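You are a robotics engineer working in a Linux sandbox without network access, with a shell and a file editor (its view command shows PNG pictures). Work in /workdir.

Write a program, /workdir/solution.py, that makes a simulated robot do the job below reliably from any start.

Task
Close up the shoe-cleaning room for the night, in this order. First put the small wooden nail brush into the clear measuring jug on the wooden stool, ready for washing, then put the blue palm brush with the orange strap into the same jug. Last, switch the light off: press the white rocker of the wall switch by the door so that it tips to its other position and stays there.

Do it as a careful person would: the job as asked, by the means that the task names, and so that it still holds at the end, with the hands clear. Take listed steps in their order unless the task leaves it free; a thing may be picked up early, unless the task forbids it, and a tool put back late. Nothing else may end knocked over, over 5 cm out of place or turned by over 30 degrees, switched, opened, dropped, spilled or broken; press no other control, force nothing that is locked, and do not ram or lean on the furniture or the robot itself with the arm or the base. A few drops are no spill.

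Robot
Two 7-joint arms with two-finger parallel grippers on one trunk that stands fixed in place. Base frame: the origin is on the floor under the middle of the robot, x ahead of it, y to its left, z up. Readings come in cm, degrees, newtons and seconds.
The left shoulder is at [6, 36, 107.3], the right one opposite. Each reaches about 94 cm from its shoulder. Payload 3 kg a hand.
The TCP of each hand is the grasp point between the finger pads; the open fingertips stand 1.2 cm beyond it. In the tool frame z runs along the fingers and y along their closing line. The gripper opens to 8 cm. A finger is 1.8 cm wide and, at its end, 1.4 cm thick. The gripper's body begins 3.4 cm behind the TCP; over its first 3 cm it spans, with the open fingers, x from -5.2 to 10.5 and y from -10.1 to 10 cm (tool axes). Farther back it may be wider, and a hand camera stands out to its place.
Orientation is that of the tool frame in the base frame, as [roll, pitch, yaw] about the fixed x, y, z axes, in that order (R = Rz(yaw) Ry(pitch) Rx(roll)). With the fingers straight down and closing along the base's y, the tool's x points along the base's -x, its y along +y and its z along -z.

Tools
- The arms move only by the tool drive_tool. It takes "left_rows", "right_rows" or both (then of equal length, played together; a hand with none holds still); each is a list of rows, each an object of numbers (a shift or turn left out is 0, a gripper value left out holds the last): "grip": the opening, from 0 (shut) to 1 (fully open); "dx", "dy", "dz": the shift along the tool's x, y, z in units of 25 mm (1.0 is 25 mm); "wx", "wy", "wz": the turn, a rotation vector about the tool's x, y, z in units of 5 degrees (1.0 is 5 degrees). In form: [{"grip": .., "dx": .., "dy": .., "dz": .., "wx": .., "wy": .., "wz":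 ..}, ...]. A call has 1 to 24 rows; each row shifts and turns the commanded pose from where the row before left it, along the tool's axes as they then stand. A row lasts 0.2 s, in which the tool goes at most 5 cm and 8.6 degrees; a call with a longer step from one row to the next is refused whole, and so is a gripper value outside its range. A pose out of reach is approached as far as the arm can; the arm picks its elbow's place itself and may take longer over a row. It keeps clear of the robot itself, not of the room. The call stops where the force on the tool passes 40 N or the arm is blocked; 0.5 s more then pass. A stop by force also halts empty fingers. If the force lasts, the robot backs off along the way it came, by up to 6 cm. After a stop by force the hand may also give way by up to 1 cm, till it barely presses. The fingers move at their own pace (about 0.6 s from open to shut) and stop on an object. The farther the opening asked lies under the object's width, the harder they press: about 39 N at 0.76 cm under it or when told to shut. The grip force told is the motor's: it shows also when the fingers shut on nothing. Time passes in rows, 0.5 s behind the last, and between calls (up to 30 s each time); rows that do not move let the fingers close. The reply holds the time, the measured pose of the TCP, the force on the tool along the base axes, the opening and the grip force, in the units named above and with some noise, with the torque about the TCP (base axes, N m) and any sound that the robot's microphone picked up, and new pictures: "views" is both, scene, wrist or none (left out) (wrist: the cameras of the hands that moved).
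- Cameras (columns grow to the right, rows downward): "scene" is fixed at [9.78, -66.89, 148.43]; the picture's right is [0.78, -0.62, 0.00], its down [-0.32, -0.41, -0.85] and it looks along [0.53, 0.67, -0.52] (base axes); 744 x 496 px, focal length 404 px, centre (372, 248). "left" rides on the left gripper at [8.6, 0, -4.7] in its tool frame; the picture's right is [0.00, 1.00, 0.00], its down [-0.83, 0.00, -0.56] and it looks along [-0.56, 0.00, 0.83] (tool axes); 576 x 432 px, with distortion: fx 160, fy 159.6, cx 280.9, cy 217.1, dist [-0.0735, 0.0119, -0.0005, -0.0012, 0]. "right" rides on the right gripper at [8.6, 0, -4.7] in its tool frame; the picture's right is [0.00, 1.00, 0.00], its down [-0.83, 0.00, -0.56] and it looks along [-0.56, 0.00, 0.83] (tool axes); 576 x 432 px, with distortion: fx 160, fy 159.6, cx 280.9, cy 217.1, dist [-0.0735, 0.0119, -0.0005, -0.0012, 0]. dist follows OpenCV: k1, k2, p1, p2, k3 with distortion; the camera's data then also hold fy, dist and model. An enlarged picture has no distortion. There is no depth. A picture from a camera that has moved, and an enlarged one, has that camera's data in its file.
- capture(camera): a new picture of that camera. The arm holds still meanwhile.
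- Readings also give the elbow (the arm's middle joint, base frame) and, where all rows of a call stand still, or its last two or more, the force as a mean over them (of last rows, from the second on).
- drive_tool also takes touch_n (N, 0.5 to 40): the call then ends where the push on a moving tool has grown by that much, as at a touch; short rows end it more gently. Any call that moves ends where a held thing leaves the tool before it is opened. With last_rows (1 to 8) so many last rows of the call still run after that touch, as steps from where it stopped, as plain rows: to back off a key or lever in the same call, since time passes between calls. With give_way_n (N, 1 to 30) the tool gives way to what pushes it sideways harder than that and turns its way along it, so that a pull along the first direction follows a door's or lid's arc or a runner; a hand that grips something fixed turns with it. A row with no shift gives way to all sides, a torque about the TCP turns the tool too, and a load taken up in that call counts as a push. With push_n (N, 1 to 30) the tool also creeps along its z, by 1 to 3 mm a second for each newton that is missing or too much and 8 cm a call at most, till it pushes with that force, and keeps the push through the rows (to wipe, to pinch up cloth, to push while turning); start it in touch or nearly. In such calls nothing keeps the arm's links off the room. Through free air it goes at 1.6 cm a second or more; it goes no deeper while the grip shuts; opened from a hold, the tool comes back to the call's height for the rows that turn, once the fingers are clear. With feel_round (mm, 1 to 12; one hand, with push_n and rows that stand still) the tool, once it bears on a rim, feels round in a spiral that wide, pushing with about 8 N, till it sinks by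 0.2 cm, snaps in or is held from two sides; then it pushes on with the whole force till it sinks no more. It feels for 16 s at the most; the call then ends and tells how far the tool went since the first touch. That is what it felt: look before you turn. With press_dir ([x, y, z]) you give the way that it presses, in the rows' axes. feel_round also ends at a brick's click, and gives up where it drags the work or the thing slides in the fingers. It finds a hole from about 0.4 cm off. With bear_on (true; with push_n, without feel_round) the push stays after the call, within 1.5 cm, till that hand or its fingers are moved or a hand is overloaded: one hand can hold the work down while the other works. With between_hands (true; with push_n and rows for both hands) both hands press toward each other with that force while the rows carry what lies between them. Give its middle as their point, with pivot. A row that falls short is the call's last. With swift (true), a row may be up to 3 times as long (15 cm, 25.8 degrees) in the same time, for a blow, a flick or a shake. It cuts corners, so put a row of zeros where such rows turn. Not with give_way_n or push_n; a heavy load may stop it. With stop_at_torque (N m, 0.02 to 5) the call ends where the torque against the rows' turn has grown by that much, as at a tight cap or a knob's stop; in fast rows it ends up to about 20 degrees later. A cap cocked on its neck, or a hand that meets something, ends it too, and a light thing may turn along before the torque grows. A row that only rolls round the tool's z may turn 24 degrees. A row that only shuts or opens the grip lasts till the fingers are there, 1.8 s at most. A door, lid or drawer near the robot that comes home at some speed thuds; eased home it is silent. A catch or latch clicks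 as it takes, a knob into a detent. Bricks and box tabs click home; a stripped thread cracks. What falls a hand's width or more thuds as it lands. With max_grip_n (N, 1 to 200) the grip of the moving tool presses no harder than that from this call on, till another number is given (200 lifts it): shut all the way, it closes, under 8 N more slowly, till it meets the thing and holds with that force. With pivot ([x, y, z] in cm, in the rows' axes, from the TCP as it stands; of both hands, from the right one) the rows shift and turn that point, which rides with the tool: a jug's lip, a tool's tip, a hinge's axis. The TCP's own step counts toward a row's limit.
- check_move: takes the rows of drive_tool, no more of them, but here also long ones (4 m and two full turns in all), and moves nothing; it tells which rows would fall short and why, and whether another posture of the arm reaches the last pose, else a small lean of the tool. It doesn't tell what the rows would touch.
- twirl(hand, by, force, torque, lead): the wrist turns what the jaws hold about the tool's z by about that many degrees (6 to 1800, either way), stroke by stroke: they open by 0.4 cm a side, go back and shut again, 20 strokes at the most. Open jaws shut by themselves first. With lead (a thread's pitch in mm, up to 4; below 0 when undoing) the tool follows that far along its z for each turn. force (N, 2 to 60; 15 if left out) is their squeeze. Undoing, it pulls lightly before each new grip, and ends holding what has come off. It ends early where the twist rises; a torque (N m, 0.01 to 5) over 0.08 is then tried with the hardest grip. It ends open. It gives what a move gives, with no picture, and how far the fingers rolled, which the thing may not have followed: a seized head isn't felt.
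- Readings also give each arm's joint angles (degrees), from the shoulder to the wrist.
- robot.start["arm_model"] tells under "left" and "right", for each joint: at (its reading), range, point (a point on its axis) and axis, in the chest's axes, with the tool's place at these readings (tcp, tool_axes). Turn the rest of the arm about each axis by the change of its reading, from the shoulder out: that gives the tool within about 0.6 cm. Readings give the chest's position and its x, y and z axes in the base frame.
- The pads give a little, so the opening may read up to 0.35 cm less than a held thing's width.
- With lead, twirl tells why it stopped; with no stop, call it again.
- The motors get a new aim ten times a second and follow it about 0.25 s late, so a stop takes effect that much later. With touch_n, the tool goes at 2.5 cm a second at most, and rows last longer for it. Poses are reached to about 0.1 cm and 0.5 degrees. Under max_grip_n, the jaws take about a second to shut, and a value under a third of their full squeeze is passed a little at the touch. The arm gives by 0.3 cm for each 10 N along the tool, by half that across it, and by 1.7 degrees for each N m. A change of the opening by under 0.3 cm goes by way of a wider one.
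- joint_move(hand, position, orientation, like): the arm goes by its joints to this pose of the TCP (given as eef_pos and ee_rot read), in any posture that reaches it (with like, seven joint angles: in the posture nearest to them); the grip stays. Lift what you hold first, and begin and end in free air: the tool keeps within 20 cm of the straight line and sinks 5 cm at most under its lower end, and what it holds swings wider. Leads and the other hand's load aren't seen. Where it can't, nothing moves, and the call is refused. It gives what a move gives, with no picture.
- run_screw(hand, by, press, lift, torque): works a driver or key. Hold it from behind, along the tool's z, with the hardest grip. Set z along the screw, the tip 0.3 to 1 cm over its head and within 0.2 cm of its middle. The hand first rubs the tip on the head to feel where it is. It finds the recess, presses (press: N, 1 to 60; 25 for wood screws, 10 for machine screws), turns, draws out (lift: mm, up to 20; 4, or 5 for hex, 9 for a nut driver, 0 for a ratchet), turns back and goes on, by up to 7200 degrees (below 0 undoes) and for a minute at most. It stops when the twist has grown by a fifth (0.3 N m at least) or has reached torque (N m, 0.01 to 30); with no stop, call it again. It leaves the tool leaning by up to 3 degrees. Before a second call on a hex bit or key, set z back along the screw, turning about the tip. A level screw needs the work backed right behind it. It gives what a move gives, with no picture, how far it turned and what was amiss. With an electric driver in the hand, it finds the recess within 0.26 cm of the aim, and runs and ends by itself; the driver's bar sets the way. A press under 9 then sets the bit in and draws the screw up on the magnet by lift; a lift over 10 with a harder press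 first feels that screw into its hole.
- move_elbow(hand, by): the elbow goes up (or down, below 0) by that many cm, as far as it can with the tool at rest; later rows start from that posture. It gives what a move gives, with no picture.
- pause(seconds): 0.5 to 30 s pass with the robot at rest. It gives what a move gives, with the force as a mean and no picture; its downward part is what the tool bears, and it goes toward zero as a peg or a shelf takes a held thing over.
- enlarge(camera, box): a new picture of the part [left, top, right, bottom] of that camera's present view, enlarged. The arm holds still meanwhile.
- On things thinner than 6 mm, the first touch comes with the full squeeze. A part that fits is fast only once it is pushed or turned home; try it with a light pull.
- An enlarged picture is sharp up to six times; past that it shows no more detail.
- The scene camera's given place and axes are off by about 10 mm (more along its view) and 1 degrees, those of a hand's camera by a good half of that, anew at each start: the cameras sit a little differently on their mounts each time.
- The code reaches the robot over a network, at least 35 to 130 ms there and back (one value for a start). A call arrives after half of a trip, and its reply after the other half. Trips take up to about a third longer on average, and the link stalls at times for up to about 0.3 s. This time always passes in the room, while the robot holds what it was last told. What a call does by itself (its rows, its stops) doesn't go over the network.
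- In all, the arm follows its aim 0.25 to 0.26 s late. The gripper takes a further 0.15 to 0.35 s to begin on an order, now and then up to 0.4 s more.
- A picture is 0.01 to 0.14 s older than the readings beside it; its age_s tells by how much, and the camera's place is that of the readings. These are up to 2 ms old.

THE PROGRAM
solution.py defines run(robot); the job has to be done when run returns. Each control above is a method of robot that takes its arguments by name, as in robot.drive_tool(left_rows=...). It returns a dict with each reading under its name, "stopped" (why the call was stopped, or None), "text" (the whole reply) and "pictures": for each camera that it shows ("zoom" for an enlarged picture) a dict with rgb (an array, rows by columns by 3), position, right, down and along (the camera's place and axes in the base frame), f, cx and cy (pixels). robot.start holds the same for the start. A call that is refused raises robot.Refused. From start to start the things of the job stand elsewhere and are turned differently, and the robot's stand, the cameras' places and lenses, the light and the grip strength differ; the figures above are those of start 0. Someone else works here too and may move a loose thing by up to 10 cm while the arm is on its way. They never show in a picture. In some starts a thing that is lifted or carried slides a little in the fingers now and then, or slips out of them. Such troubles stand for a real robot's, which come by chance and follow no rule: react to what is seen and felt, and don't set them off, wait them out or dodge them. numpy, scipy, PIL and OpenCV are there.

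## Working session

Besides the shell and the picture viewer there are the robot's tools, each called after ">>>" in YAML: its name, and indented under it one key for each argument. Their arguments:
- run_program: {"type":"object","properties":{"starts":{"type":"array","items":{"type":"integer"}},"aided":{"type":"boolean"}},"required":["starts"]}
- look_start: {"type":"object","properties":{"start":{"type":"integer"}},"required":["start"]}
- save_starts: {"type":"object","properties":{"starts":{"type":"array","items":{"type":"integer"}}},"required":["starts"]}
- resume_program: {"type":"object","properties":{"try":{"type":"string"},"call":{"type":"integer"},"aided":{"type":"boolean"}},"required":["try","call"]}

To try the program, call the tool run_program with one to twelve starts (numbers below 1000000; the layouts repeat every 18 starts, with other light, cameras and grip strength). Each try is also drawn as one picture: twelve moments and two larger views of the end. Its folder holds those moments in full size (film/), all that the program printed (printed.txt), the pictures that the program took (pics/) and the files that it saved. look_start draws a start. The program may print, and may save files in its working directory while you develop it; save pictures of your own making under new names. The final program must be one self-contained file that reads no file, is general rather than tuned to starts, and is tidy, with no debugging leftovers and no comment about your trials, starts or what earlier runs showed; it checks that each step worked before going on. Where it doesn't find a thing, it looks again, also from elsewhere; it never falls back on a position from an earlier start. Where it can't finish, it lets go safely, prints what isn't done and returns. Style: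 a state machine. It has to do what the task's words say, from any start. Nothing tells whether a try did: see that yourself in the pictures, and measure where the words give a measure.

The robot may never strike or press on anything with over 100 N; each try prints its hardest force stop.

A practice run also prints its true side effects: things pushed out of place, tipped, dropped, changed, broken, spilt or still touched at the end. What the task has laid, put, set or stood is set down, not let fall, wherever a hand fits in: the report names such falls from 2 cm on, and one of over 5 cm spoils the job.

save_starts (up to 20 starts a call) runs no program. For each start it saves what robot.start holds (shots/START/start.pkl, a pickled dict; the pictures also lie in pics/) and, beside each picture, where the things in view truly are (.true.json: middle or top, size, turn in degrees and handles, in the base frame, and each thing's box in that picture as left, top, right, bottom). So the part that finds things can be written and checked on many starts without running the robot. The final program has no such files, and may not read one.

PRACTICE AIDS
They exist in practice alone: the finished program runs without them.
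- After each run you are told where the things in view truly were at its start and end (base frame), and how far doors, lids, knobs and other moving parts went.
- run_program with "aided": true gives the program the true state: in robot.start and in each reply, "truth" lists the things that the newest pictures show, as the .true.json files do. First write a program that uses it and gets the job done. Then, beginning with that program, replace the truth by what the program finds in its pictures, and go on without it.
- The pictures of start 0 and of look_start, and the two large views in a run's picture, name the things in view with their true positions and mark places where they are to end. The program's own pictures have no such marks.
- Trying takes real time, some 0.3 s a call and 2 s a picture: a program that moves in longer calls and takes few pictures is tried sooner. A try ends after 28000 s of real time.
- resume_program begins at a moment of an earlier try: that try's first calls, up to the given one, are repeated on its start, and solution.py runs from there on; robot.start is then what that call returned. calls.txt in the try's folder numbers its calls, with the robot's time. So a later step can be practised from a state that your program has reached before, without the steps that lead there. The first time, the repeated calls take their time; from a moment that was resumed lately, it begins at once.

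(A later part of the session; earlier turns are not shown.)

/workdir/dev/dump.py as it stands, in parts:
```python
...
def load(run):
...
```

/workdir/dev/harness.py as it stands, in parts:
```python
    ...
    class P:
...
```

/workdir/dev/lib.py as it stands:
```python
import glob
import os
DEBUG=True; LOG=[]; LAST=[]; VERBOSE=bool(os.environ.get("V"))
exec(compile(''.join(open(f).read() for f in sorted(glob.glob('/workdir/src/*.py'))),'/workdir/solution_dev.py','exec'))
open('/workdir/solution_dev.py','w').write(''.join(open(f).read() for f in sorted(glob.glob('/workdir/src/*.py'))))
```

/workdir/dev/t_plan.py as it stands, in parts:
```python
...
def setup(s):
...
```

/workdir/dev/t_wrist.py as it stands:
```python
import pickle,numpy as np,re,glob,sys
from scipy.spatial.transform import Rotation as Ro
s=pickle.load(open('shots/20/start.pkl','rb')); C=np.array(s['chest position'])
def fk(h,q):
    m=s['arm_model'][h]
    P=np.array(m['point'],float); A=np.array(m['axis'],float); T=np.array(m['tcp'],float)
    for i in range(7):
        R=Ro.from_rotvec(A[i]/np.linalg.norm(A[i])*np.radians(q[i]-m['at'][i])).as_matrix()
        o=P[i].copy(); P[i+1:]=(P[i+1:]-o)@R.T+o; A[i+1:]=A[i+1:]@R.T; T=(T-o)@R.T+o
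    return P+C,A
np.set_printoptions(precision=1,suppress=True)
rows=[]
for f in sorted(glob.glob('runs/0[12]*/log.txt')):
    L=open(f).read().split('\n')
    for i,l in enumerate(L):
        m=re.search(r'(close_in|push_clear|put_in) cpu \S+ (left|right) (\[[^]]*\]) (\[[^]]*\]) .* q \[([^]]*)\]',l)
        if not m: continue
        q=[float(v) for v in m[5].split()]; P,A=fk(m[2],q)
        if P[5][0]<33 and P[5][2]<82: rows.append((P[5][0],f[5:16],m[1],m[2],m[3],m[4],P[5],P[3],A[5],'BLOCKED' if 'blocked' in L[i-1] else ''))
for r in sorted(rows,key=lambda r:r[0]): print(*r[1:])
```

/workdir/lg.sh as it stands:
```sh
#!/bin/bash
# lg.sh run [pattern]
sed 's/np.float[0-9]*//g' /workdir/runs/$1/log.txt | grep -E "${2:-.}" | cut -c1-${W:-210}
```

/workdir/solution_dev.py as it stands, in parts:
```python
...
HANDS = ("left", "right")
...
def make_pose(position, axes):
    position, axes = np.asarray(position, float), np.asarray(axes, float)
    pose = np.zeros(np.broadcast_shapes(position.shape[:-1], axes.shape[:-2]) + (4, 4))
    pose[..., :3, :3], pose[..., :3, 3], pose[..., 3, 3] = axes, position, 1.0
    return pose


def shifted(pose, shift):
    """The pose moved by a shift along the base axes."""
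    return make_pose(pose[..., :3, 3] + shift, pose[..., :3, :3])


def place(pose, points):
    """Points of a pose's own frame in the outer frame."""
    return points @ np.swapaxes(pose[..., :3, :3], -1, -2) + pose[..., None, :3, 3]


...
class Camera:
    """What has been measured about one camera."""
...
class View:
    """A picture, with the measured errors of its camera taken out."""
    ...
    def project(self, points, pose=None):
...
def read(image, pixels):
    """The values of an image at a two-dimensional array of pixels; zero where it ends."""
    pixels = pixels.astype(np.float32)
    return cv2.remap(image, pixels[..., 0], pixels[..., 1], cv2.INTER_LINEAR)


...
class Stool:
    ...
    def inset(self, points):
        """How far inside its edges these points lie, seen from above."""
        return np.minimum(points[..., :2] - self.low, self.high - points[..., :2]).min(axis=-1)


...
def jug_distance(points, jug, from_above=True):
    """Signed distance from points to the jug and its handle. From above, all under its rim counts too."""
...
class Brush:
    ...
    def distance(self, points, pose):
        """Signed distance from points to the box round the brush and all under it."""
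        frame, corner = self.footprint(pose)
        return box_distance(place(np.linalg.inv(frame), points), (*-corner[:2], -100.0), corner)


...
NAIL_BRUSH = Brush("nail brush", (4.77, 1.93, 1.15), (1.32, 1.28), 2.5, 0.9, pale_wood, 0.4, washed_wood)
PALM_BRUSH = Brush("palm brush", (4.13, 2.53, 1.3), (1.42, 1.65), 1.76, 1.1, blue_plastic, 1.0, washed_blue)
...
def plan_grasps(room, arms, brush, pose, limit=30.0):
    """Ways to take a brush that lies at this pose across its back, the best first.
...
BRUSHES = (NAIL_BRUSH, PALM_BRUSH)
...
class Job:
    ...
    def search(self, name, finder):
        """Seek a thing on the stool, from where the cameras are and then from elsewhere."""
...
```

>>> run_program:
  starts: [84,85,86,87,88,89,102,120,97,115,90,108]
  aided: true

```text
start 84: the program ran to its end; ended at 160 s after 155 calls; force stops 0; side effects: none; picture: runs/028_start84/film.png
truly, at the start (base frame, cm): nail brush middle [28.1, -11.1, 51.7], turned -90.0 degrees; measuring jug middle [45.2, 9.2, 57.2], turned -1.0 degrees; blue palm brush middle [26.9, 19.5, 51.4], turned -41.0 degrees; light switch rocker middle [73.6, -20.0, 119.3], turned to 7.0 degrees (shut -7.0, open 7.0)
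truly, at the end (base frame, cm): nail brush middle [44.3, 8.6, 52.2], turned -35.0 degrees; measuring jug middle [46.0, 8.9, 57.2], turned -1.0 degrees; blue palm brush middle [44.3, 9.0, 55.5], turned -56.0 degrees; light switch rocker middle [73.6, -20.0, 119.3], turned to -6.9 degrees (shut -7.0, open 7.0)
truly, parts that move: light switch rocker turns from -7 (shut) to 7 (open) degrees: 7 at the start, -6.9 to 7 on the way, -6.9 at the end
Done: both brushes are in the jug and the light is off.

start 85: the program ran to its end; ended at 148 s after 149 calls; force stops 0; side effects: none; picture: runs/028_start85/film.png
truly, at the start (base frame, cm): nail brush middle [38.3, -28.3, 51.7], turned 174.0 degrees; measuring jug middle [42.6, 2.0, 57.2], turned 78.0 degrees; blue palm brush middle [61.9, 9.8, 51.4], turned -12.0 degrees; light switch rocker middle [73.6, -20.0, 119.3], turned to 7.0 degrees (shut -7.0, open 7.0)
truly, at the end (base frame, cm): nail brush middle [42.7, 0.5, 52.6], turned -149.0 degrees; measuring jug middle [42.9, 2.2, 57.2], turned 78.0 degrees; blue palm brush middle [42.0, 1.4, 55.5], turned -27.0 degrees; light switch rocker middle [73.6, -20.0, 119.3], turned to -6.9 degrees (shut -7.0, open 7.0)
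truly, parts that move: light switch rocker turns from -7 (shut) to 7 (open) degrees: 7 at the start, -6.9 to 7 on the way, -6.9 at the end
Done: both brushes are in the jug and the light is off.

start 86: the program ran to its end; ended at 153 s after 163 calls; force stops 0; side effects: none; picture: runs/028_start86/film.png
truly, at the start (base frame, cm): nail brush middle [52.5, -21.7, 51.7], turned -89.0 degrees; measuring jug middle [56.9, 10.4, 57.2], turned -83.0 degrees; blue palm brush middle [45.0, 11.7, 51.4], turned -100.0 degrees; light switch rocker middle [73.6, -15.0, 119.3], turned to 7.0 degrees (shut -7.0, open 7.0)
truly, at the end (base frame, cm): nail brush middle [56.8, 11.9, 52.1], turned -63.0 degrees; measuring jug middle [56.9, 10.5, 57.2], turned -83.0 degrees; blue palm brush middle [56.3, 11.1, 55.2], turned -108.0 degrees; light switch rocker middle [73.6, -15.0, 119.3], turned to -7.0 degrees (shut -7.0, open 7.0)
truly, parts that move: light switch rocker turns from -7 (shut) to 7 (open) degrees: 7 at the start, -7 to 7 on the way, -7 at the end
Done: both brushes are in the jug and the light is off.

start 87: the program ran to its end; ended at 199 s after 187 calls; force stops 0; side effects: none; picture: runs/028_start87/film.png
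truly, at the start (base frame, cm): nail brush middle [47.2, -16.7, 51.7], turned -60.0 degrees; measuring jug middle [50.3, 18.8, 57.2], turned 147.0 degrees; blue palm brush middle [31.2, 15.8, 51.4], turned 71.0 degrees; light switch rocker middle [83.6, -15.0, 119.3], turned to 7.0 degrees (shut -7.0, open 7.0)
truly, at the end (base frame, cm): nail brush middle [51.9, 18.1, 52.1], turned -44.0 degrees; measuring jug middle [50.5, 18.6, 57.2], turned 148.0 degrees; blue palm brush middle [51.7, 17.7, 55.2], turned 63.0 degrees; light switch rocker middle [83.6, -15.0, 119.3], turned to -6.9 degrees (shut -7.0, open 7.0)
truly, parts that move: light switch rocker turns from -7 (shut) to 7 (open) degrees: 7 at the start, -6.9 to 7 on the way, -6.9 at the end
carry: the right hand did not get there: stopped in row 17 (right hand): the held thing left the tool; the commanded pose is now the measured one
Done: both brushes are in the jug and the light is off.

start 88: the program ran to its end; ended at 184 s after 175 calls; force stops 0; side effects: none; picture: runs/028_start88/film.png
truly, at the start (base frame, cm): nail brush middle [53.0, -17.5, 51.7], turned -89.0 degrees; measuring jug middle [69.7, 3.7, 57.2], turned -96.0 degrees; blue palm brush middle [43.1, 10.1, 51.4], turned 129.0 degrees; light switch rocker middle [83.6, -15.0, 119.3], turned to 7.0 degrees (shut -7.0, open 7.0)
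truly, at the end (base frame, cm): nail brush middle [69.5, 5.2, 52.1], turned -88.0 degrees; measuring jug middle [69.7, 3.7, 57.2], turned -96.0 degrees; blue palm brush middle [69.9, 5.1, 55.2], turned 140.0 degrees; light switch rocker middle [83.6, -15.0, 119.3], turned to -6.9 degrees (shut -7.0, open 7.0)
truly, parts that move: light switch rocker turns from -7 (shut) to 7 (open) degrees: 7 at the start, -6.9 to 7 on the way, -6.9 at the end
Done: both brushes are in the jug and the light is off.

start 89: the program ran to its end; ended at 172 s after 179 calls; force stops 0; side effects: none; picture: runs/028_start89/film.png
truly, at the start (base frame, cm): nail brush middle [39.4, -22.3, 51.7], turned 86.0 degrees; measuring jug middle [52.1, -0.2, 57.2], turned 8.0 degrees; blue palm brush middle [44.2, 11.1, 51.4], turned -13.0 degrees; light switch rocker middle [78.6, -20.0, 119.3], turned to 7.0 degrees (shut -7.0, open 7.0)
truly, at the end (base frame, cm): nail brush middle [51.1, -0.4, 52.1], turned 86.0 degrees; measuring jug middle [52.2, -0.2, 57.2], turned 8.0 degrees; blue palm brush middle [50.4, -0.3, 55.2], turned -7.0 degrees; light switch rocker middle [78.6, -20.0, 119.3], turned to -6.9 degrees (shut -7.0, open 7.0)
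truly, parts that move: light switch rocker turns from -7 (shut) to 7 (open) degrees: 7 at the start, -7 to 7 on the way, -6.9 at the end
Done: both brushes are in the jug and the light is off.

start 102: the program ran to its end; ended at 431 s after 413 calls; force stops 0; side effects: none; picture: runs/028_start102/film.png
truly, at the start (base frame, cm): nail brush middle [28.1, -11.1, 51.7], turned -90.0 degrees; measuring jug middle [45.2, 9.2, 57.2], turned -1.0 degrees; blue palm brush middle [26.9, 19.5, 51.4], turned -41.0 degrees; light switch rocker middle [73.6, -20.0, 119.3], turned to 7.0 degrees (shut -7.0, open 7.0)
truly, at the end (base frame, cm): nail brush middle [44.5, 9.1, 52.1], turned -30.0 degrees; measuring jug middle [45.9, 8.9, 57.2], turned -1.0 degrees; blue palm brush middle [24.5, 15.4, 51.4], turned -42.0 degrees; light switch rocker middle [73.6, -20.0, 119.3], turned to 7.0 degrees (shut -7.0, open 7.0)
truly, parts that move: light switch rocker turns from -7 (shut) to 7 (open) degrees: 7 at the start, 7 to 7 on the way, 7 at the end
push_clear: the right hand did not get there: the arm fell short
push_clear: the finger did not get to the palm brush: stopped in row 8 (right hand): the arm was blocked (arm near the robot's body); the commanded pose is now the measured one
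push_clear: the finger did not get to the palm brush: stopped in row 8 (right hand): the arm was blocked (arm near the robot's body); the commanded pose is now the measured one
push_clear: the finger did not get to the palm brush: stopped in row 10 (right hand): the arm was blocked (arm near the robot's body); the commanded pose is now the measured one
push_clear: there is no way to get at the palm brush
push_clear: there is no way to get at the palm brush
push_clear: there is no way to get at the palm brush
push_clear: there is no way to get at the palm brush
push_clear: there is no way to get at the palm brush
push_clear: there is no way to get at the palm brush
push_clear: there is no way to get at the palm brush
push_clear: there is no way to get at the palm brush
push_clear: there is no way to get at the palm brush
push_clear: there is no way to get at the palm brush
push_clear: there is no way to get at the palm brush
Not done: the palm brush is not in the jug.
Not done: the light is still on.

start 120: the program ran to its end; ended at 197 s after 191 calls; force stops 0; side effects: none; picture: runs/028_start120/film.png
truly, at the start (base frame, cm): nail brush middle [28.1, -11.1, 51.7], turned -90.0 degrees; measuring jug middle [45.2, 9.2, 57.2], turned -1.0 degrees; blue palm brush middle [26.9, 19.5, 51.4], turned -41.0 degrees; light switch rocker middle [73.6, -20.0, 119.3], turned to 7.0 degrees (shut -7.0, open 7.0)
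truly, at the end (base frame, cm): nail brush middle [44.3, 9.1, 52.1], turned -27.0 degrees; measuring jug middle [45.8, 9.2, 57.2], turned -2.0 degrees; blue palm brush middle [44.4, 9.2, 55.2], turned -72.0 degrees; light switch rocker middle [73.6, -20.0, 119.3], turned to -6.9 degrees (shut -7.0, open 7.0)
truly, parts that move: light switch rocker turns from -7 (shut) to 7 (open) degrees: 7 at the start, -6.9 to 7 on the way, -6.9 at the end
pick_up: the right hand did not get there: stopped in row 4 (right hand): the held thing left the tool; the commanded pose is now the measured one
Done: both brushes are in the jug and the light is off.

start 97: the program ran to its end; ended at 200 s after 183 calls; force stops 0; side effects: none; picture: runs/028_start97/film.png
truly, at the start (base frame, cm): nail brush middle [72.5, -19.9, 51.7], turned -147.0 degrees; measuring jug middle [74.2, 9.6, 57.2], turned 100.0 degrees; blue palm brush middle [77.5, 30.0, 51.4], turned 113.0 degrees; light switch rocker middle [83.6, -15.0, 119.3], turned to 7.0 degrees (shut -7.0, open 7.0)
truly, at the end (base frame, cm): nail brush middle [74.3, 8.5, 52.1], turned -148.0 degrees; measuring jug middle [74.1, 9.9, 57.2], turned 100.0 degrees; blue palm brush middle [74.5, 8.3, 55.2], turned 117.0 degrees; light switch rocker middle [83.6, -15.0, 119.3], turned to -6.9 degrees (shut -7.0, open 7.0)
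truly, parts that move: light switch rocker turns from -7 (shut) to 7 (open) degrees: 7 at the start, -6.9 to 7 on the way, -6.9 at the end
carry: the right hand did not get there: stopped in row 11 (right hand): the held thing left the tool; the commanded pose is now the measured one
Done: both brushes are in the jug and the light is off.

start 115: the program ran to its end; ended at 294 s after 287 calls; force stops 0; side effects: none; picture: runs/028_start115/film.png
truly, at the start (base frame, cm): nail brush middle [72.5, -19.9, 51.7], turned -147.0 degrees; measuring jug middle [74.2, 9.5, 57.2], turned 100.0 degrees; blue palm brush middle [77.5, 30.0, 51.4], turned 113.0 degrees; light switch rocker middle [83.6, -15.0, 119.3], turned to 7.0 degrees (shut -7.0, open 7.0)
truly, at the end (base frame, cm): nail brush middle [74.6, 7.7, 52.1], turned -157.0 degrees; measuring jug middle [74.2, 9.5, 57.2], turned 100.0 degrees; blue palm brush middle [73.8, 8.0, 55.2], turned 155.0 degrees; light switch rocker middle [83.6, -15.0, 119.3], turned to -6.9 degrees (shut -7.0, open 7.0)
truly, parts that move: light switch rocker turns from -7 (shut) to 7 (open) degrees: 7 at the start, -6.9 to 7 on the way, -6.9 at the end
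pick_up: the nail brush is not in the fingers
pick_up: the right hand did not get there: stopped in row 3 (right hand): the held thing left the tool; the commanded pose is now the measured one
carry: the right hand did not get there: stopped in row 18 (right hand): the held thing left the tool; the commanded pose is now the measured one
pick_up: the palm brush is not in the fingers
Done: both brushes are in the jug and the light is off.

start 90: the program ran to its end; ended at 207 s after 199 calls; force stops 0; side effects: none; picture: runs/028_start90/film.png
truly, at the start (base frame, cm): nail brush middle [52.1, -20.2, 51.7], turned -80.0 degrees; measuring jug middle [66.4, -15.0, 57.2], turned -154.0 degrees; blue palm brush middle [71.6, 24.7, 51.4], turned -15.0 degrees; light switch rocker middle [83.6, -15.0, 119.3], turned to 7.0 degrees (shut -7.0, open 7.0)
truly, at the end (base frame, cm): nail brush middle [65.6, -19.4, 52.1], turned -71.0 degrees; measuring jug middle [64.2, -20.1, 57.2], turned -153.0 degrees; blue palm brush middle [65.6, -19.9, 55.2], turned -75.0 degrees; light switch rocker middle [83.6, -15.0, 119.3], turned to -6.9 degrees (shut -7.0, open 7.0)
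truly, parts that move: light switch rocker turns from -7 (shut) to 7 (open) degrees: 7 at the start, -6.9 to 7 on the way, -6.9 at the end
carry: the left hand did not get there: stopped in row 22 (left hand): the held thing left the tool; the commanded pose is now the measured one
Done: both brushes are in the jug and the light is off.

start 108: the program ran to its end; ended at 169 s after 157 calls; force stops 0; side effects: none; picture: runs/028_start108/film.png
truly, at the start (base frame, cm): nail brush middle [52.1, -20.2, 51.7], turned -80.0 degrees; measuring jug middle [66.4, -15.0, 57.2], turned -154.0 degrees; blue palm brush middle [71.6, 24.7, 51.4], turned -15.0 degrees; light switch rocker middle [83.6, -15.0, 119.3], turned to 7.0 degrees (shut -7.0, open 7.0)
truly, at the end (base frame, cm): nail brush middle [67.7, -14.6, 52.1], turned -86.0 degrees; measuring jug middle [66.4, -15.2, 57.2], turned -154.0 degrees; blue palm brush middle [68.3, -14.6, 55.2], turned -40.0 degrees; light switch rocker middle [83.6, -15.0, 119.3], turned to -6.9 degrees (shut -7.0, open 7.0)
truly, parts that move: light switch rocker turns from -7 (shut) to 7 (open) degrees: 7 at the start, -6.9 to 7 on the way, -6.9 at the end
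Done: both brushes are in the jug and the light is off.
```

```bash
cd /workdir; W=200 ./lg.sh 028_start102 'cpu|EXP|!|TROUBLE|brush \[|jug \[[0-9]|grasp cost|check ' | awk '!seen[$3 $4 $5 $6 $7 $8]++' | awk '{t=substr($1,2)+0; if (t>80) print}' | head -70
```

```text
[81s c76] check_jug cpu 0.5 left [42.73, 9.57, 74.15] [179.9, 10.0, 129.3] w 7.99 q [ 27  29   3 147 -19  -6  -2] aimerr [-0.14 -0.22  0.15]
[86s c86] take_stock cpu 1.2 left [42.08, 30.4, 111.88] [-179.8, 0.0, 179.9] w 7.99 q [  9 -35   0 145   0  70   8] aimerr [ 0.08  0.4  -0.12]
[86s c86]      jug [44.46  9.01] err [0.06 0.08] 1.0 tilt 0
[86s c86]      palm brush [26.87 19.52 51.95] 139 up 1.0 err [-0.03  0.02] -0.0 true z 51.4 0
[96s c92] approach cpu 0.5 right [28.54, 18.02, 69.08] [171.8, 0.0, -41.4] w 8.0 q [ 47  51  20 106 -24  35 -58] aimerr [ 0.06 -0.11 -0.61]
[96s c92]      grasp cost 21.8 [28.48 18.13 52.68] tilt 8
[96s c92]      check right right hand would fall short: row 8 (row 8: the arm would meet the robot's body; short by 3.2 cm and 0.0 degrees; no clear posture reaches the last pose from here; it does wi
[96s c92]      check right every row is in reach
[103s c108] close_in cpu 2.3 right [28.38, 18.04, 56.23] [171.7, -0.1, -40.9] w 8.0 q [ 51  70  15  92 -27  30 -57] aimerr [-0.14 -0.1   0.05]
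[103s c108]      jug [44.31  9.01] err [-0.09  0.08] 0.3 tilt 0
[103s c108]      palm brush [25.93 13.78 51.99] 138 up 1.0 err [ 0.13 -0.02] 0.1 true z 51.4 0
[103s c108] approach cpu 0.4 right [28.38, 18.04, 56.23] [171.7, -0.1, -40.9] w 8.0 q [ 51  70  15  92 -27  30 -57] aimerr [-0.14 -0.1   0.05]
[134s c124]    ! drive_tool stopped in row 12 (right hand): the force on the tool changed by as much as was asked; the commanded pose now lies on the row's line, as far along as the tool got None {'ri
[136s c125] push_clear cpu 8.7 right [28.05, 18.08, 52.53] [179.7, -30.3, -119.9] w 8.0 q [63 86  5 58 -2 66  7] aimerr [ 0.14  0.1  -0.06]
[136s c125]      ! push cost 56.7 shift [-1.24 -5.87  0.  ] expect [27.38 12.34 51.99] 140
[136s c125]      palm brush [25.81 13.84 52.05] 138 up 1.0 err [-0.09  1.94] -0.9 true z 51.4 0
[144s c128]    ! joint_move right [  4. -35.   5. 145.   3.  70.   7.] 2.200000000000017
[146s c137] take_stock cpu 1.2 right [41.78, -30.02, 111.83] [179.9, 0.1, 179.9] w 8.0 q [  4 -35   5 145   3  70   7] aimerr [0. 0. 0.]
[146s c137]      jug [44.36  9.06] err [-0.04  0.13] 0.3 tilt 0
[146s c137]      palm brush [25.81 11.99 51.98] 139 up 1.0 err [-0.09  0.09] 0.2 true z 51.4 0
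[146s c137] approach cpu 0.5 right [41.78, -30.02, 111.83] [179.9, 0.1, 179.9] w 8.0 q [  4 -35   5 145   3  70   7] aimerr [0. 0. 0.]
[179s c152]   TROUBLE Trouble('the right hand did not get there: the arm fell short')
[179s c152] push_clear cpu 9.0 right [29.93, 19.52, 52.14] [179.9, 0.0, 149.8] w 8.0 q [ 54  77  11  86 -32  20 117] aimerr [0. 0. 0.]
[179s c152]      ! push cost 58.0 shift [ 1.97 -5.67  0.  ] expect [24.92 11.08 51.98] 127
[179s c152]      palm brush [25.69 11.98 52.01] 139 up 1.0 err [0.49 1.28] 12.3 true z 51.4 0
[180s c153] recover cpu 0.0 right [29.92, 19.53, 52.14] [179.9, 0.0, 149.8] w 8.0 q [ 54  77  11  86 -32  20 117] aimerr [-0.01  0.01  0.  ]
[186s c164] take_stock cpu 1.1 right [42.37, -29.61, 112.08] [-179.8, 0.0, -179.9] w 8.0 q [ 21 -34  -9 144  -6  70  15] aimerr [0.37 0.39 0.08]
[186s c164]      jug [44.36  9.01] err [-0.04  0.08] 0.3 tilt 0
[186s c164]      palm brush [25.17 10.78 51.97] 127 up 1.0 err [-0.03  0.08] -0.0 true z 51.4 0
[186s c164] approach cpu 0.5 right [42.37, -29.61, 112.08] [-179.8, 0.0, -179.9] w 8.0 q [ 21 -34  -9 144  -6  70  15] aimerr [0.37 0.39 0.08]
[207s c175]    ! drive_tool stopped in row 8 (right hand): the arm was blocked (arm near the robot's body); the commanded pose is now the measured one None {'right': ([29.47, 0.74, 57.13], 8.0)}
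[207s c175]   TROUBLE Trouble("the finger did not get to the palm brush: stopped in row 8 (right hand): the arm was blocked (arm near the robot's body); the commanded pose is now the measured one")
[207s c175] push_clear cpu 5.8 right [29.47, 0.74, 57.13] [179.8, -0.1, -134.8] w 8.0 q [ 56  58  -3 127 -25  -6  34] aimerr [0. 0. 0.]
[207s c175]      ! push cost 69.1 shift [-0.73  5.96  0.  ] expect [26.23 13.22 51.97] 157
[207s c175]      jug [44.41  8.96] err [0.01 0.03] 1.0 tilt 0
[207s c175]      palm brush [25.15 10.76 51.92] 127 up 1.0 err [-0.05  0.06] -0.1 true z 51.4 0
[208s c176] recover cpu 0.0 right [29.47, 0.74, 57.13] [179.8, -0.1, -134.8] w 8.0 q [ 56  58  -3 127 -25  -6  34] aimerr [0. 0. 0.]
[212s c186] take_stock cpu 0.9 right [41.98, -29.89, 112.05] [180.0, -0.1, -179.9] w 8.0 q [  6 -35   3 144   2  70   8] aimerr [-0.02  0.11  0.05]
[212s c186]      palm brush [25.16 10.76 51.95] 127 up 1.0 err [-0.04  0.06] -0.1 true z 51.4 0
[212s c186] approach cpu 0.3 right [41.98, -29.89, 112.05] [180.0, -0.1, -179.9] w 8.0 q [  6 -35   3 144   2  70   8] aimerr [-0.02  0.11  0.05]
[232s c197] push_clear cpu 4.9 right [29.27, 0.59, 56.78] [-179.9, 0.1, -135.1] w 8.0 q [ 56  59  -4 127 -29  -7  38] aimerr [0. 0. 0.]
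[232s c197]      ! push cost 69.4 shift [-0.72  5.96  0.  ] expect [26.21 13.19 51.95] 157
[232s c197]      jug [44.36  8.96] err [-0.04  0.03] 0.3 tilt 0
[232s c197]      palm brush [25.14 10.76 51.91] 127 up 1.0 err [-0.06  0.06] 0.1 true z 51.4 0
[232s c198] recover cpu 0.0 right [29.27, 0.6, 56.77] [-179.9, 0.1, -135.1] w 8.0 q [ 56  59  -4 127 -29  -7  38] aimerr [ 0.    0.01 -0.01]
[237s c208] take_stock cpu 1.0 right [42.2, -30.15, 111.88] [-179.8, 0.1, -180.0] w 8.0 q [  3 -34   5 144   3  70   6] aimerr [ 0.2  -0.15 -0.12]
[237s c208]      palm brush [25.17 10.77 51.96] 127 up 1.0 err [-0.03  0.07] -0.0 true z 51.4 0
[237s c208] approach cpu 0.5 right [42.2, -30.15, 111.88] [-179.8, 0.1, -180.0] w 8.0 q [  3 -34   5 144   3  70   6] aimerr [ 0.2  -0.15 -0.12]
[257s c220]    ! drive_tool stopped in row 10 (right hand): the arm was blocked (arm near the robot's body); the commanded pose is now the measured one None {'right': ([29.31, 0.77, 56.31], 8.0)}
[257s c220] push_clear cpu 5.5 right [29.31, 0.77, 56.31] [179.8, -0.2, -135.2] w 8.0 q [ 55  60  -4 126 -32  -6  40] aimerr [0. 0. 0.]
[257s c220]      ! push cost 69.2 shift [-0.73  5.96  0.  ] expect [26.22 13.2  51.96] 157
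[257s c220]      jug [44.41  8.91] err [ 0.01 -0.02] 0.3 tilt 0
[257s c220]      palm brush [25.15 10.75 51.9 ] 127 up 1.0 err [-0.05  0.05] -0.0 true z 51.4 0
[258s c221] recover cpu 0.0 right [29.31, 0.78, 56.3] [179.8, -0.2, -135.2] w 8.0 q [ 55  60  -4 126 -32  -6  40] aimerr [ 0.    0.01 -0.01]
[263s c231] take_stock cpu 1.0 right [41.95, -30.05, 112.07] [-180.0, 0.1, 179.9] w 8.0 q [  2 -35   7 145   4  70   6] aimerr [-0.05 -0.05  0.07]
[263s c231]      palm brush [25.16 10.76 51.94] 127 up 1.0 err [-0.04  0.06] -0.2 true z 51.4 0
[263s c231] approach cpu 0.4 right [41.95, -30.05, 112.07] [-180.0, 0.1, 179.9] w 8.0 q [  2 -35   7 145   4  70   6] aimerr [-0.05 -0.05  0.07]
[285s c244]    ! drive_tool stopped in row 1 (right hand): the arm was blocked (arm near the robot's body); the commanded pose is now the measured one None {'right': ([29.37, 0.67, 52.09], 8.0)}
[286s c245] push_clear cpu 5.3 right [29.44, 0.64, 52.26] [-179.9, 0.1, -135.0] w 8.0 q [ 57  67  -5 119 -34  -8  44] aimerr [0.13 0.05 0.01]
[286s c245]      ! push cost 69.3 shift [-0.71  5.96  0.  ] expect [26.23 13.19 51.94] 157
[286s c245]      palm brush [25.15 10.76 51.91] 127 up 1.0 err [-0.05  0.06] -0.2 true z 51.4 0
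[291s c255] take_stock cpu 1.3 right [41.77, -30.05, 112.0] [179.8, 0.1, -179.9] w 8.0 q [  0 -36   8 145   5  70   5] aimerr [-0.23 -0.05  0.  ]
[291s c255]      jug [44.41  9.06] err [0.01 0.13] 0.3 tilt 0
[291s c255]      palm brush [25.16 10.78 51.97] 127 up 1.0 err [-0.04  0.08] -0.2 true z 51.4 0
[291s c255] approach cpu 0.5 right [41.77, -30.05, 112.0] [179.8, 0.1, -179.9] w 8.0 q [  0 -36   8 145   5  70   5] aimerr [-0.23 -0.05  0.  ]
[316s c268]    ! drive_tool stopped in row 7 (right hand): the arm was blocked (hand on something outside); the commanded pose is now the measured one None {'right': ([29.04, 2.81, 52.21], 8.0)}
[318s c269] push_clear cpu 6.7 right [29.35, 0.63, 52.25] [179.9, -0.2, -134.8] w 8.0 q [ 56  67  -5 119 -36  -8  45] aimerr [0.05 0.03 0.  ]
[318s c269]      ! push cost 69.2 shift [-0.71  5.96  0.  ] expect [26.22 13.21 51.97] 157
[318s c269]      palm brush [25.16 10.75 51.9 ] 127 up 1.0 err [ 0.06 -0.75] -2.1 true z 51.4 0
[322s c279] take_stock cpu 1.3 right [41.82, -29.99, 112.05] [-179.9, 0.1, -179.9] w 8.0 q [ -1 -36   9 145   5  71   4] aimerr [-0.18  0.01  0.05]
```

View /workdir/runs/028_start102/film.png

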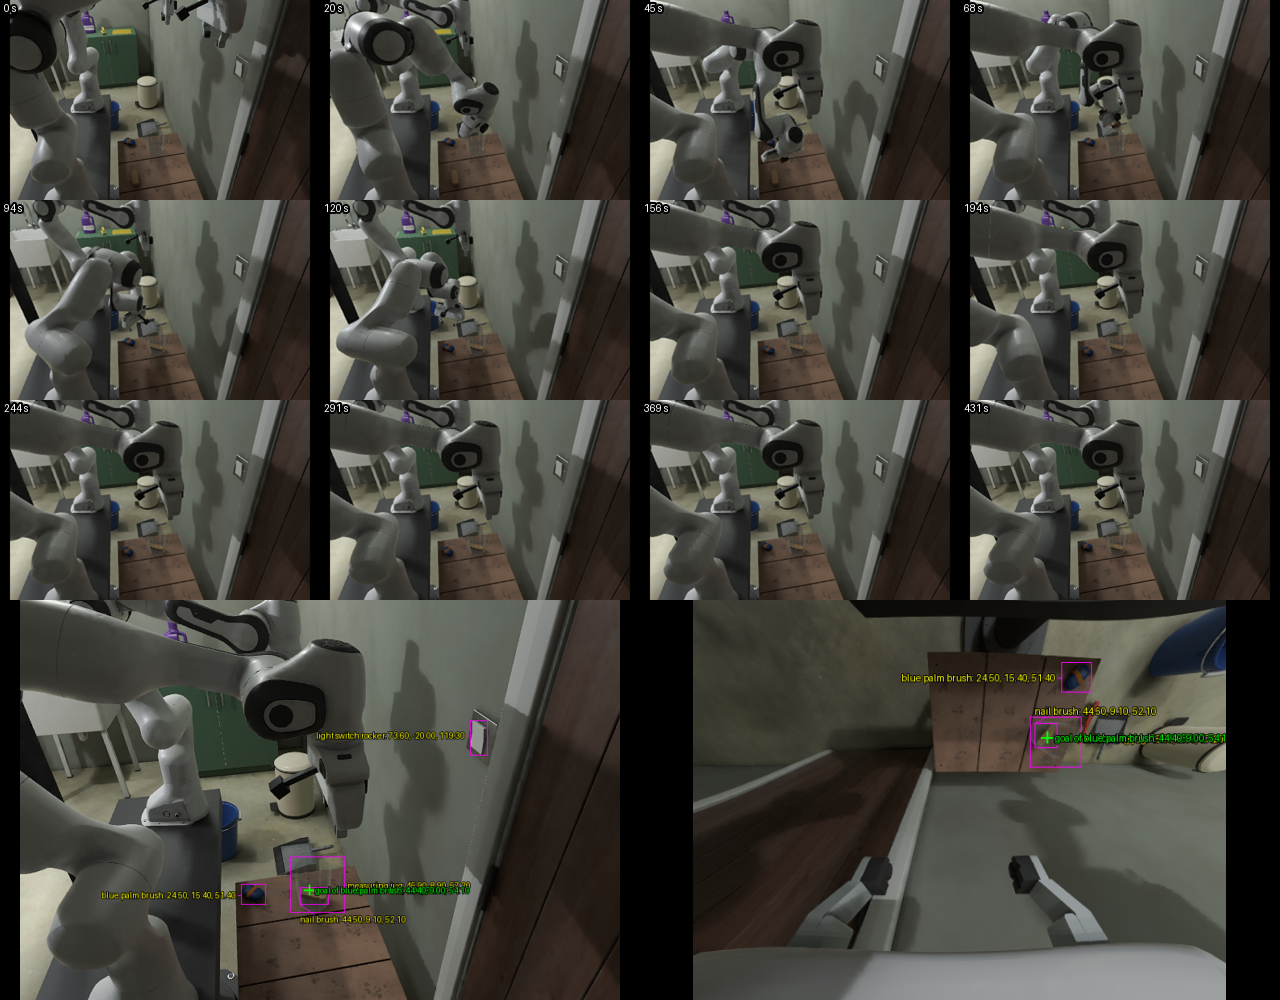

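```bash
cd /workdir; cat > dev/t_dist.py <<'EOF'
import re,glob,numpy as np
np.set_printoptions(precision=1,suppress=True)
n=0
for f in sorted(glob.glob('runs/0[12]*/log.txt')):
    txt=open(f).read()
    if 'EXP' in txt or 'survey' not in txt: continue
    n+=1
    last={}; picked=set(); stool=re.search(r'stool \[([^]]*)\] \[([^]]*)\]',txt)
    if not stool: continue
    lo,hi=[np.array(stool[i].split(),float) for i in (1,2)]
    for l in txt.split('\n'):
        if 'pick_up cpu' in l or 'push_clear cpu' in l: last={k:v for k,v in last.items() if k=='jug' or (k=='palm brush' and 'nail brush' in last)}
        m=re.search(r'  (nail brush|palm brush|jug) \[([^]]*)\] .*err \[([^]]*)\]',l)
        if m:
            p=np.array(m[2].split(),float)[:2]-np.array(m[3].split(),float)
            if m[1] in last and np.linalg.norm(p-last[m[1]])>2.5: print(f[5:18],l.split()[0],m[1],last[m[1]],'->',p,'d',round(np.linalg.norm(p-last[m[1]]),1),'inset',np.minimum(p-lo,hi-p).min().round(1))
            last[m[1]]=p
print(n)
EOF
python dev/t_dist.py
cat > dev/t_wrist2.py <<'EOF'
exec(open('dev/t_wrist.py').read().split('rows=[]')[0])
out=[]
for f in sorted(glob.glob('runs/0[12]*/log.txt')):
    for l in open(f):
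        m=re.search(r'(close_in|push_clear|put_in) cpu \S+ (left|right) \[([^]]*)\] \[([^]]*)\] .* q \[([^]]*)\]',l)
        if not m: continue
        q=[float(v) for v in m[5].split()]; P,A=fk(m[2],q)
        tcp=np.array(eval(m[3])); R=Ro.from_euler('xyz',eval(m[4]),degrees=True).as_matrix(); z=R[:,2]
        if tcp[2]>70: continue
        sh=np.array([6,36 if m[2]=='left' else -36,107.3]); fl=tcp-20.7*z; rad=(fl-sh)*[1,1,0]; rad/=np.linalg.norm(rad)
        side=np.cross([0,0,1],rad); est=np.cross(side,z); est/=np.linalg.norm(est)
        if est@rad>0: est=-est
        off=P[5]-fl; off-=z*(off@z)
        ang=np.degrees(np.arctan2(np.cross(est,off)@z,est@off))*(1 if m[2]=='left' else -1)
        out.append((ang,np.degrees(np.arcsin(z@side))*(1 if m[2]=='left' else -1),np.degrees(np.arcsin(z@rad)),q[5],q[4],q[0],f[5:17],m[2][0]))
a=np.array([o[:6] for o in out]); print(len(a),np.percentile(a[:,0],[0,1,5,25,50,75,95,99,100]))
for o in sorted(out)[:8]+sorted(out)[-12:]: print(np.array(o[:6]),*o[6:])
EOF
python dev/t_wrist2.py
```

```text
010_start4/lo [52s nail brush [ 47.7 -22. ] -> [ 40.3 -21.5] d 7.4 inset 12.2
018_start37/l [54s nail brush [ 48.  -13.4] -> [ 56.8 -14.2] d 8.8 inset 18.0
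018_start38/l [57s nail brush [37.6  3.6] -> [37.8 -5.5] d 9.1 inset 5.5
018_start40/l [100s palm brush [32.5 12.5] -> [36.  16.3] d 5.2 inset 9.8
018_start42/l [106s palm brush [60.9 17.3] -> [55.3 22.4] d 7.6 inset 5.9
019_start45/l [55s nail brush [ 45.2 -32.8] -> [ 47.6 -26. ] d 7.2 inset 12.2
019_start48/l [56s nail brush [ 28.1 -11.1] -> [ 34.3 -15.9] d 7.8 inset 15.5
019_start50/l [110s palm brush [45.  11.7] -> [39.1  4.1] d 9.6 inset 11.3
019_start53/l [51s nail brush [ 39.4 -22.3] -> [ 47.8 -26.5] d 9.4 inset 11.8
024_start59/l [1021s jug [58.9  1.4] -> [63.6  1.5] d 4.7 inset 1.7
027_start72/l [110s palm brush [71.6 24.7] -> [65.6 19.9] d 7.7 inset 8.3
027_start75/l [104s palm brush [53.2 -2.1] -> [55.1  3.4] d 5.8 inset 17.4
027_start76/l [57s nail brush [ 47.7 -22. ] -> [ 41.9 -21.6] d 5.8 inset 12.2
027_start79/l [57s nail brush [ 72.5 -19.9] -> [ 66.5 -14.3] d 8.2 inset 14.0
027_start80/l [108s palm brush [62.2 24.1] -> [52.8 21.7] d 9.7 inset 6.6
028_start102/ [103s palm brush [26.9 19.5] -> [25.8 13.8] d 5.8 inset 7.0
028_start88/l [62s nail brush [ 53.  -17.5] -> [57.7 -9.4] d 9.4 inset 16.6
028_start89/l [55s nail brush [ 39.4 -22.3] -> [ 34.6 -14.8] d 8.9 inset 5.9
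028_start90/l [48s jug [ 67.8 -14.3] -> [ 65.7 -19.7] d 5.7 inset 11.5
54
501 [-95.9 -28.4  -7.2   7.7  17.3  28.7  46.5  71.4 101. ]
[-95.9 -23.9  17.1   5.   85.   14. ] 013_start2/l l
[-89.6   0.2   0.    8.  110.   55. ] 013_start2/l l
[-88.3  14.7  25.5  26.  164.  -64. ] 026_start67/ r
[-77.1 -18.2  22.7  11.   79.   19. ] 013_start2/l l
[ -37.4    0.3   -0.1   49.    69.  -118. ] 018_start37/ r
[-28.4 -20.4  21.    7.    7.  -16. ] 011_start7/l l
[-26.5   2.5 -29.8  53.   50.  -81. ] 022_start58/ r
[-25.2  -0.   -0.4  38.   60.  -94. ] 018_start37/ r
[ 59.   28.5   8.5  14.  -50.   70. ] 011_start17/ r
[ 61.   28.8   8.2  17.  -56.   67. ] 026_start71/ r
[ 61.7  -2.5   9.5  -8.  -68.   30. ] 026_start66/ l
[ 64.   44.6  -4.1  48.  -76.   36. ] 022_start70/ l
[ 68.9  12.2  26.9   0.  -62.   44. ] 021_start57/ r
[ 68.9  37.4  21.1 -10.  -12.   88. ] 022_start56/ l
[ 71.4   9.6  28.1  -4.  -60.   45. ] 022_start57/ r
[  74.    -0.1   -0.1   46.  -132.   163. ] 013_start6/l r
[ 79.8  43.3  10.   29.  -72.   76. ] 026_start69/ r
[  85.7    0.     0.2   13.  -112.    -6. ] 010_start4/l r
[  87.4  -14.4   25.6   26.  -162.   -55. ] 026_start66/ l
[ 101.    -3.3   30.    10.  -134.    17. ] 020_start64/ r
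```

```bash
cd /workdir; cat > dev/t_moved.py <<'EOF'
import sys,time; sys.path.insert(0,'dev')
from t_plan import *
# best grasp cost when one thing has been moved 5..10 cm
part=int(sys.argv[1]); N=int(sys.argv[2]); bad=[]; costs=[]
for s in range(18+part,36,2):
    rng=np.random.default_rng(s); row=[]
    for what in ('nail','palm','jug'):
        k=0
        while k<(N if what!='jug' else N//2):
            room,arms=setup(s); a=rng.uniform(0,6.28); d=rng.uniform(5,10)*np.array([np.cos(a),np.sin(a),0])
            if what=='jug': room.jug=P=shifted(room.jug,d)
            else: b=BRUSHES[what=='palm']; room.lying[b]=P=shifted(room.lying[b],d)
            if room.stool.inset(P[:3,3])<(5.5 if what!='jug' else 8): continue
            if min(jug_distance(place(p,b.body),room.jug).min() for b,p in room.lying.items())<1.5: continue
            if NAIL_BRUSH.distance(place(room.lying[PALM_BRUSH],PALM_BRUSH.body),room.lying[NAIL_BRUSH]).min()<1.5: continue
            k+=1
            for b in BRUSHES:
                if what in ('jug',b.name[:4]):
                    c=plan_grasps(room,arms,b,room.lying[b],np.inf)[0].cost; costs.append(c); row.append(c)
                    if c>25: bad.append((s,what,b.name,room.jug,dict((x.name,p) for x,p in room.lying.items()),c))
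                del room.lying[b]
    print(s-18,'over 15/25/30:',[int((np.array(row)>t).sum()) for t in (15,25,30)],'of',len(row),flush=True)
pickle.dump(bad,open(f'/tmp/bad{part}.pkl','wb'))
EOF
export OMP_NUM_THREADS=1; (python dev/t_moved.py 0 24 > /tmp/p1.txt 2>&1 &) ; python dev/t_moved.py 1 24 > /tmp/p2.txt 2>&1; sleep 10; cat /tmp/p1.txt /tmp/p2.txt | sort -n
```

```text
0 over 15/25/30: [0, 0, 0] of 72
1 over 15/25/30: [0, 0, 0] of 72
2 over 15/25/30: [0, 0, 0] of 72
3 over 15/25/30: [0, 0, 0] of 72
4 over 15/25/30: [0, 0, 0] of 72
5 over 15/25/30: [1, 0, 0] of 72
6 over 15/25/30: [0, 0, 0] of 72
7 over 15/25/30: [1, 0, 0] of 72
8 over 15/25/30: [0, 0, 0] of 72
9 over 15/25/30: [5, 0, 0] of 72
10 over 15/25/30: [0, 0, 0] of 72
11 over 15/25/30: [7, 3, 2] of 72
12 over 15/25/30: [18, 9, 5] of 72
13 over 15/25/30: [0, 0, 0] of 72
14 over 15/25/30: [0, 0, 0] of 72
15 over 15/25/30: [5, 0, 0] of 72
16 over 15/25/30: [0, 0, 0] of 72
17 over 15/25/30: [1, 0, 0] of 72
```

```bash
cd /workdir; cat > dev/t_hand2.py <<'EOF'
import sys; sys.path.insert(0,'dev')
from lib import *; from data import *
tiles=[]
for s in (18,19,20,23,24,27,29,30):
    d=load(s); st=d['start']; v=View(Camera(),st['pictures']['scene']); img=cv2.resize(st['pictures']['scene']['rgb'],None,fx=2,fy=2,interpolation=cv2.INTER_CUBIC)
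    best=None
    for h in HANDS:
        P=make_pose(st[h+'_eef_pos'],Rotation.from_euler('xyz',st[h+'_ee_rot'],degrees=True).as_matrix())
        c=v.project(place(P,np.array([[0,0,-12.]])))[0]*2
        for y,col in ((9,(255,0,0)),(-9,(0,255,0)),(0,(0,0,255))):
            for z in (-11.2,-15.2):
                p=v.project(place(P,np.array([[0,y,z]])))[0]*2; cv2.circle(img,tuple(int(k) for k in p),3,col,-1)
        if 0<c[1]<900 and 100<c[0]<1400 and (best is None or c[1]>best[1]): best=c
    if best is None: continue
    x,y=int(np.clip(best[0]-200,0,1088)),int(np.clip(best[1]-200,0,592)); tiles.append(img[y:y+400,x:x+400])
tiles=(tiles+[tiles[0]*0]*8)[:8]
cv2.imwrite('/tmp/a.png',np.vstack([np.hstack(tiles[:4]),np.hstack(tiles[4:])])[...,::-1])
EOF
python dev/t_hand2.py
```

```text
(no output)
```

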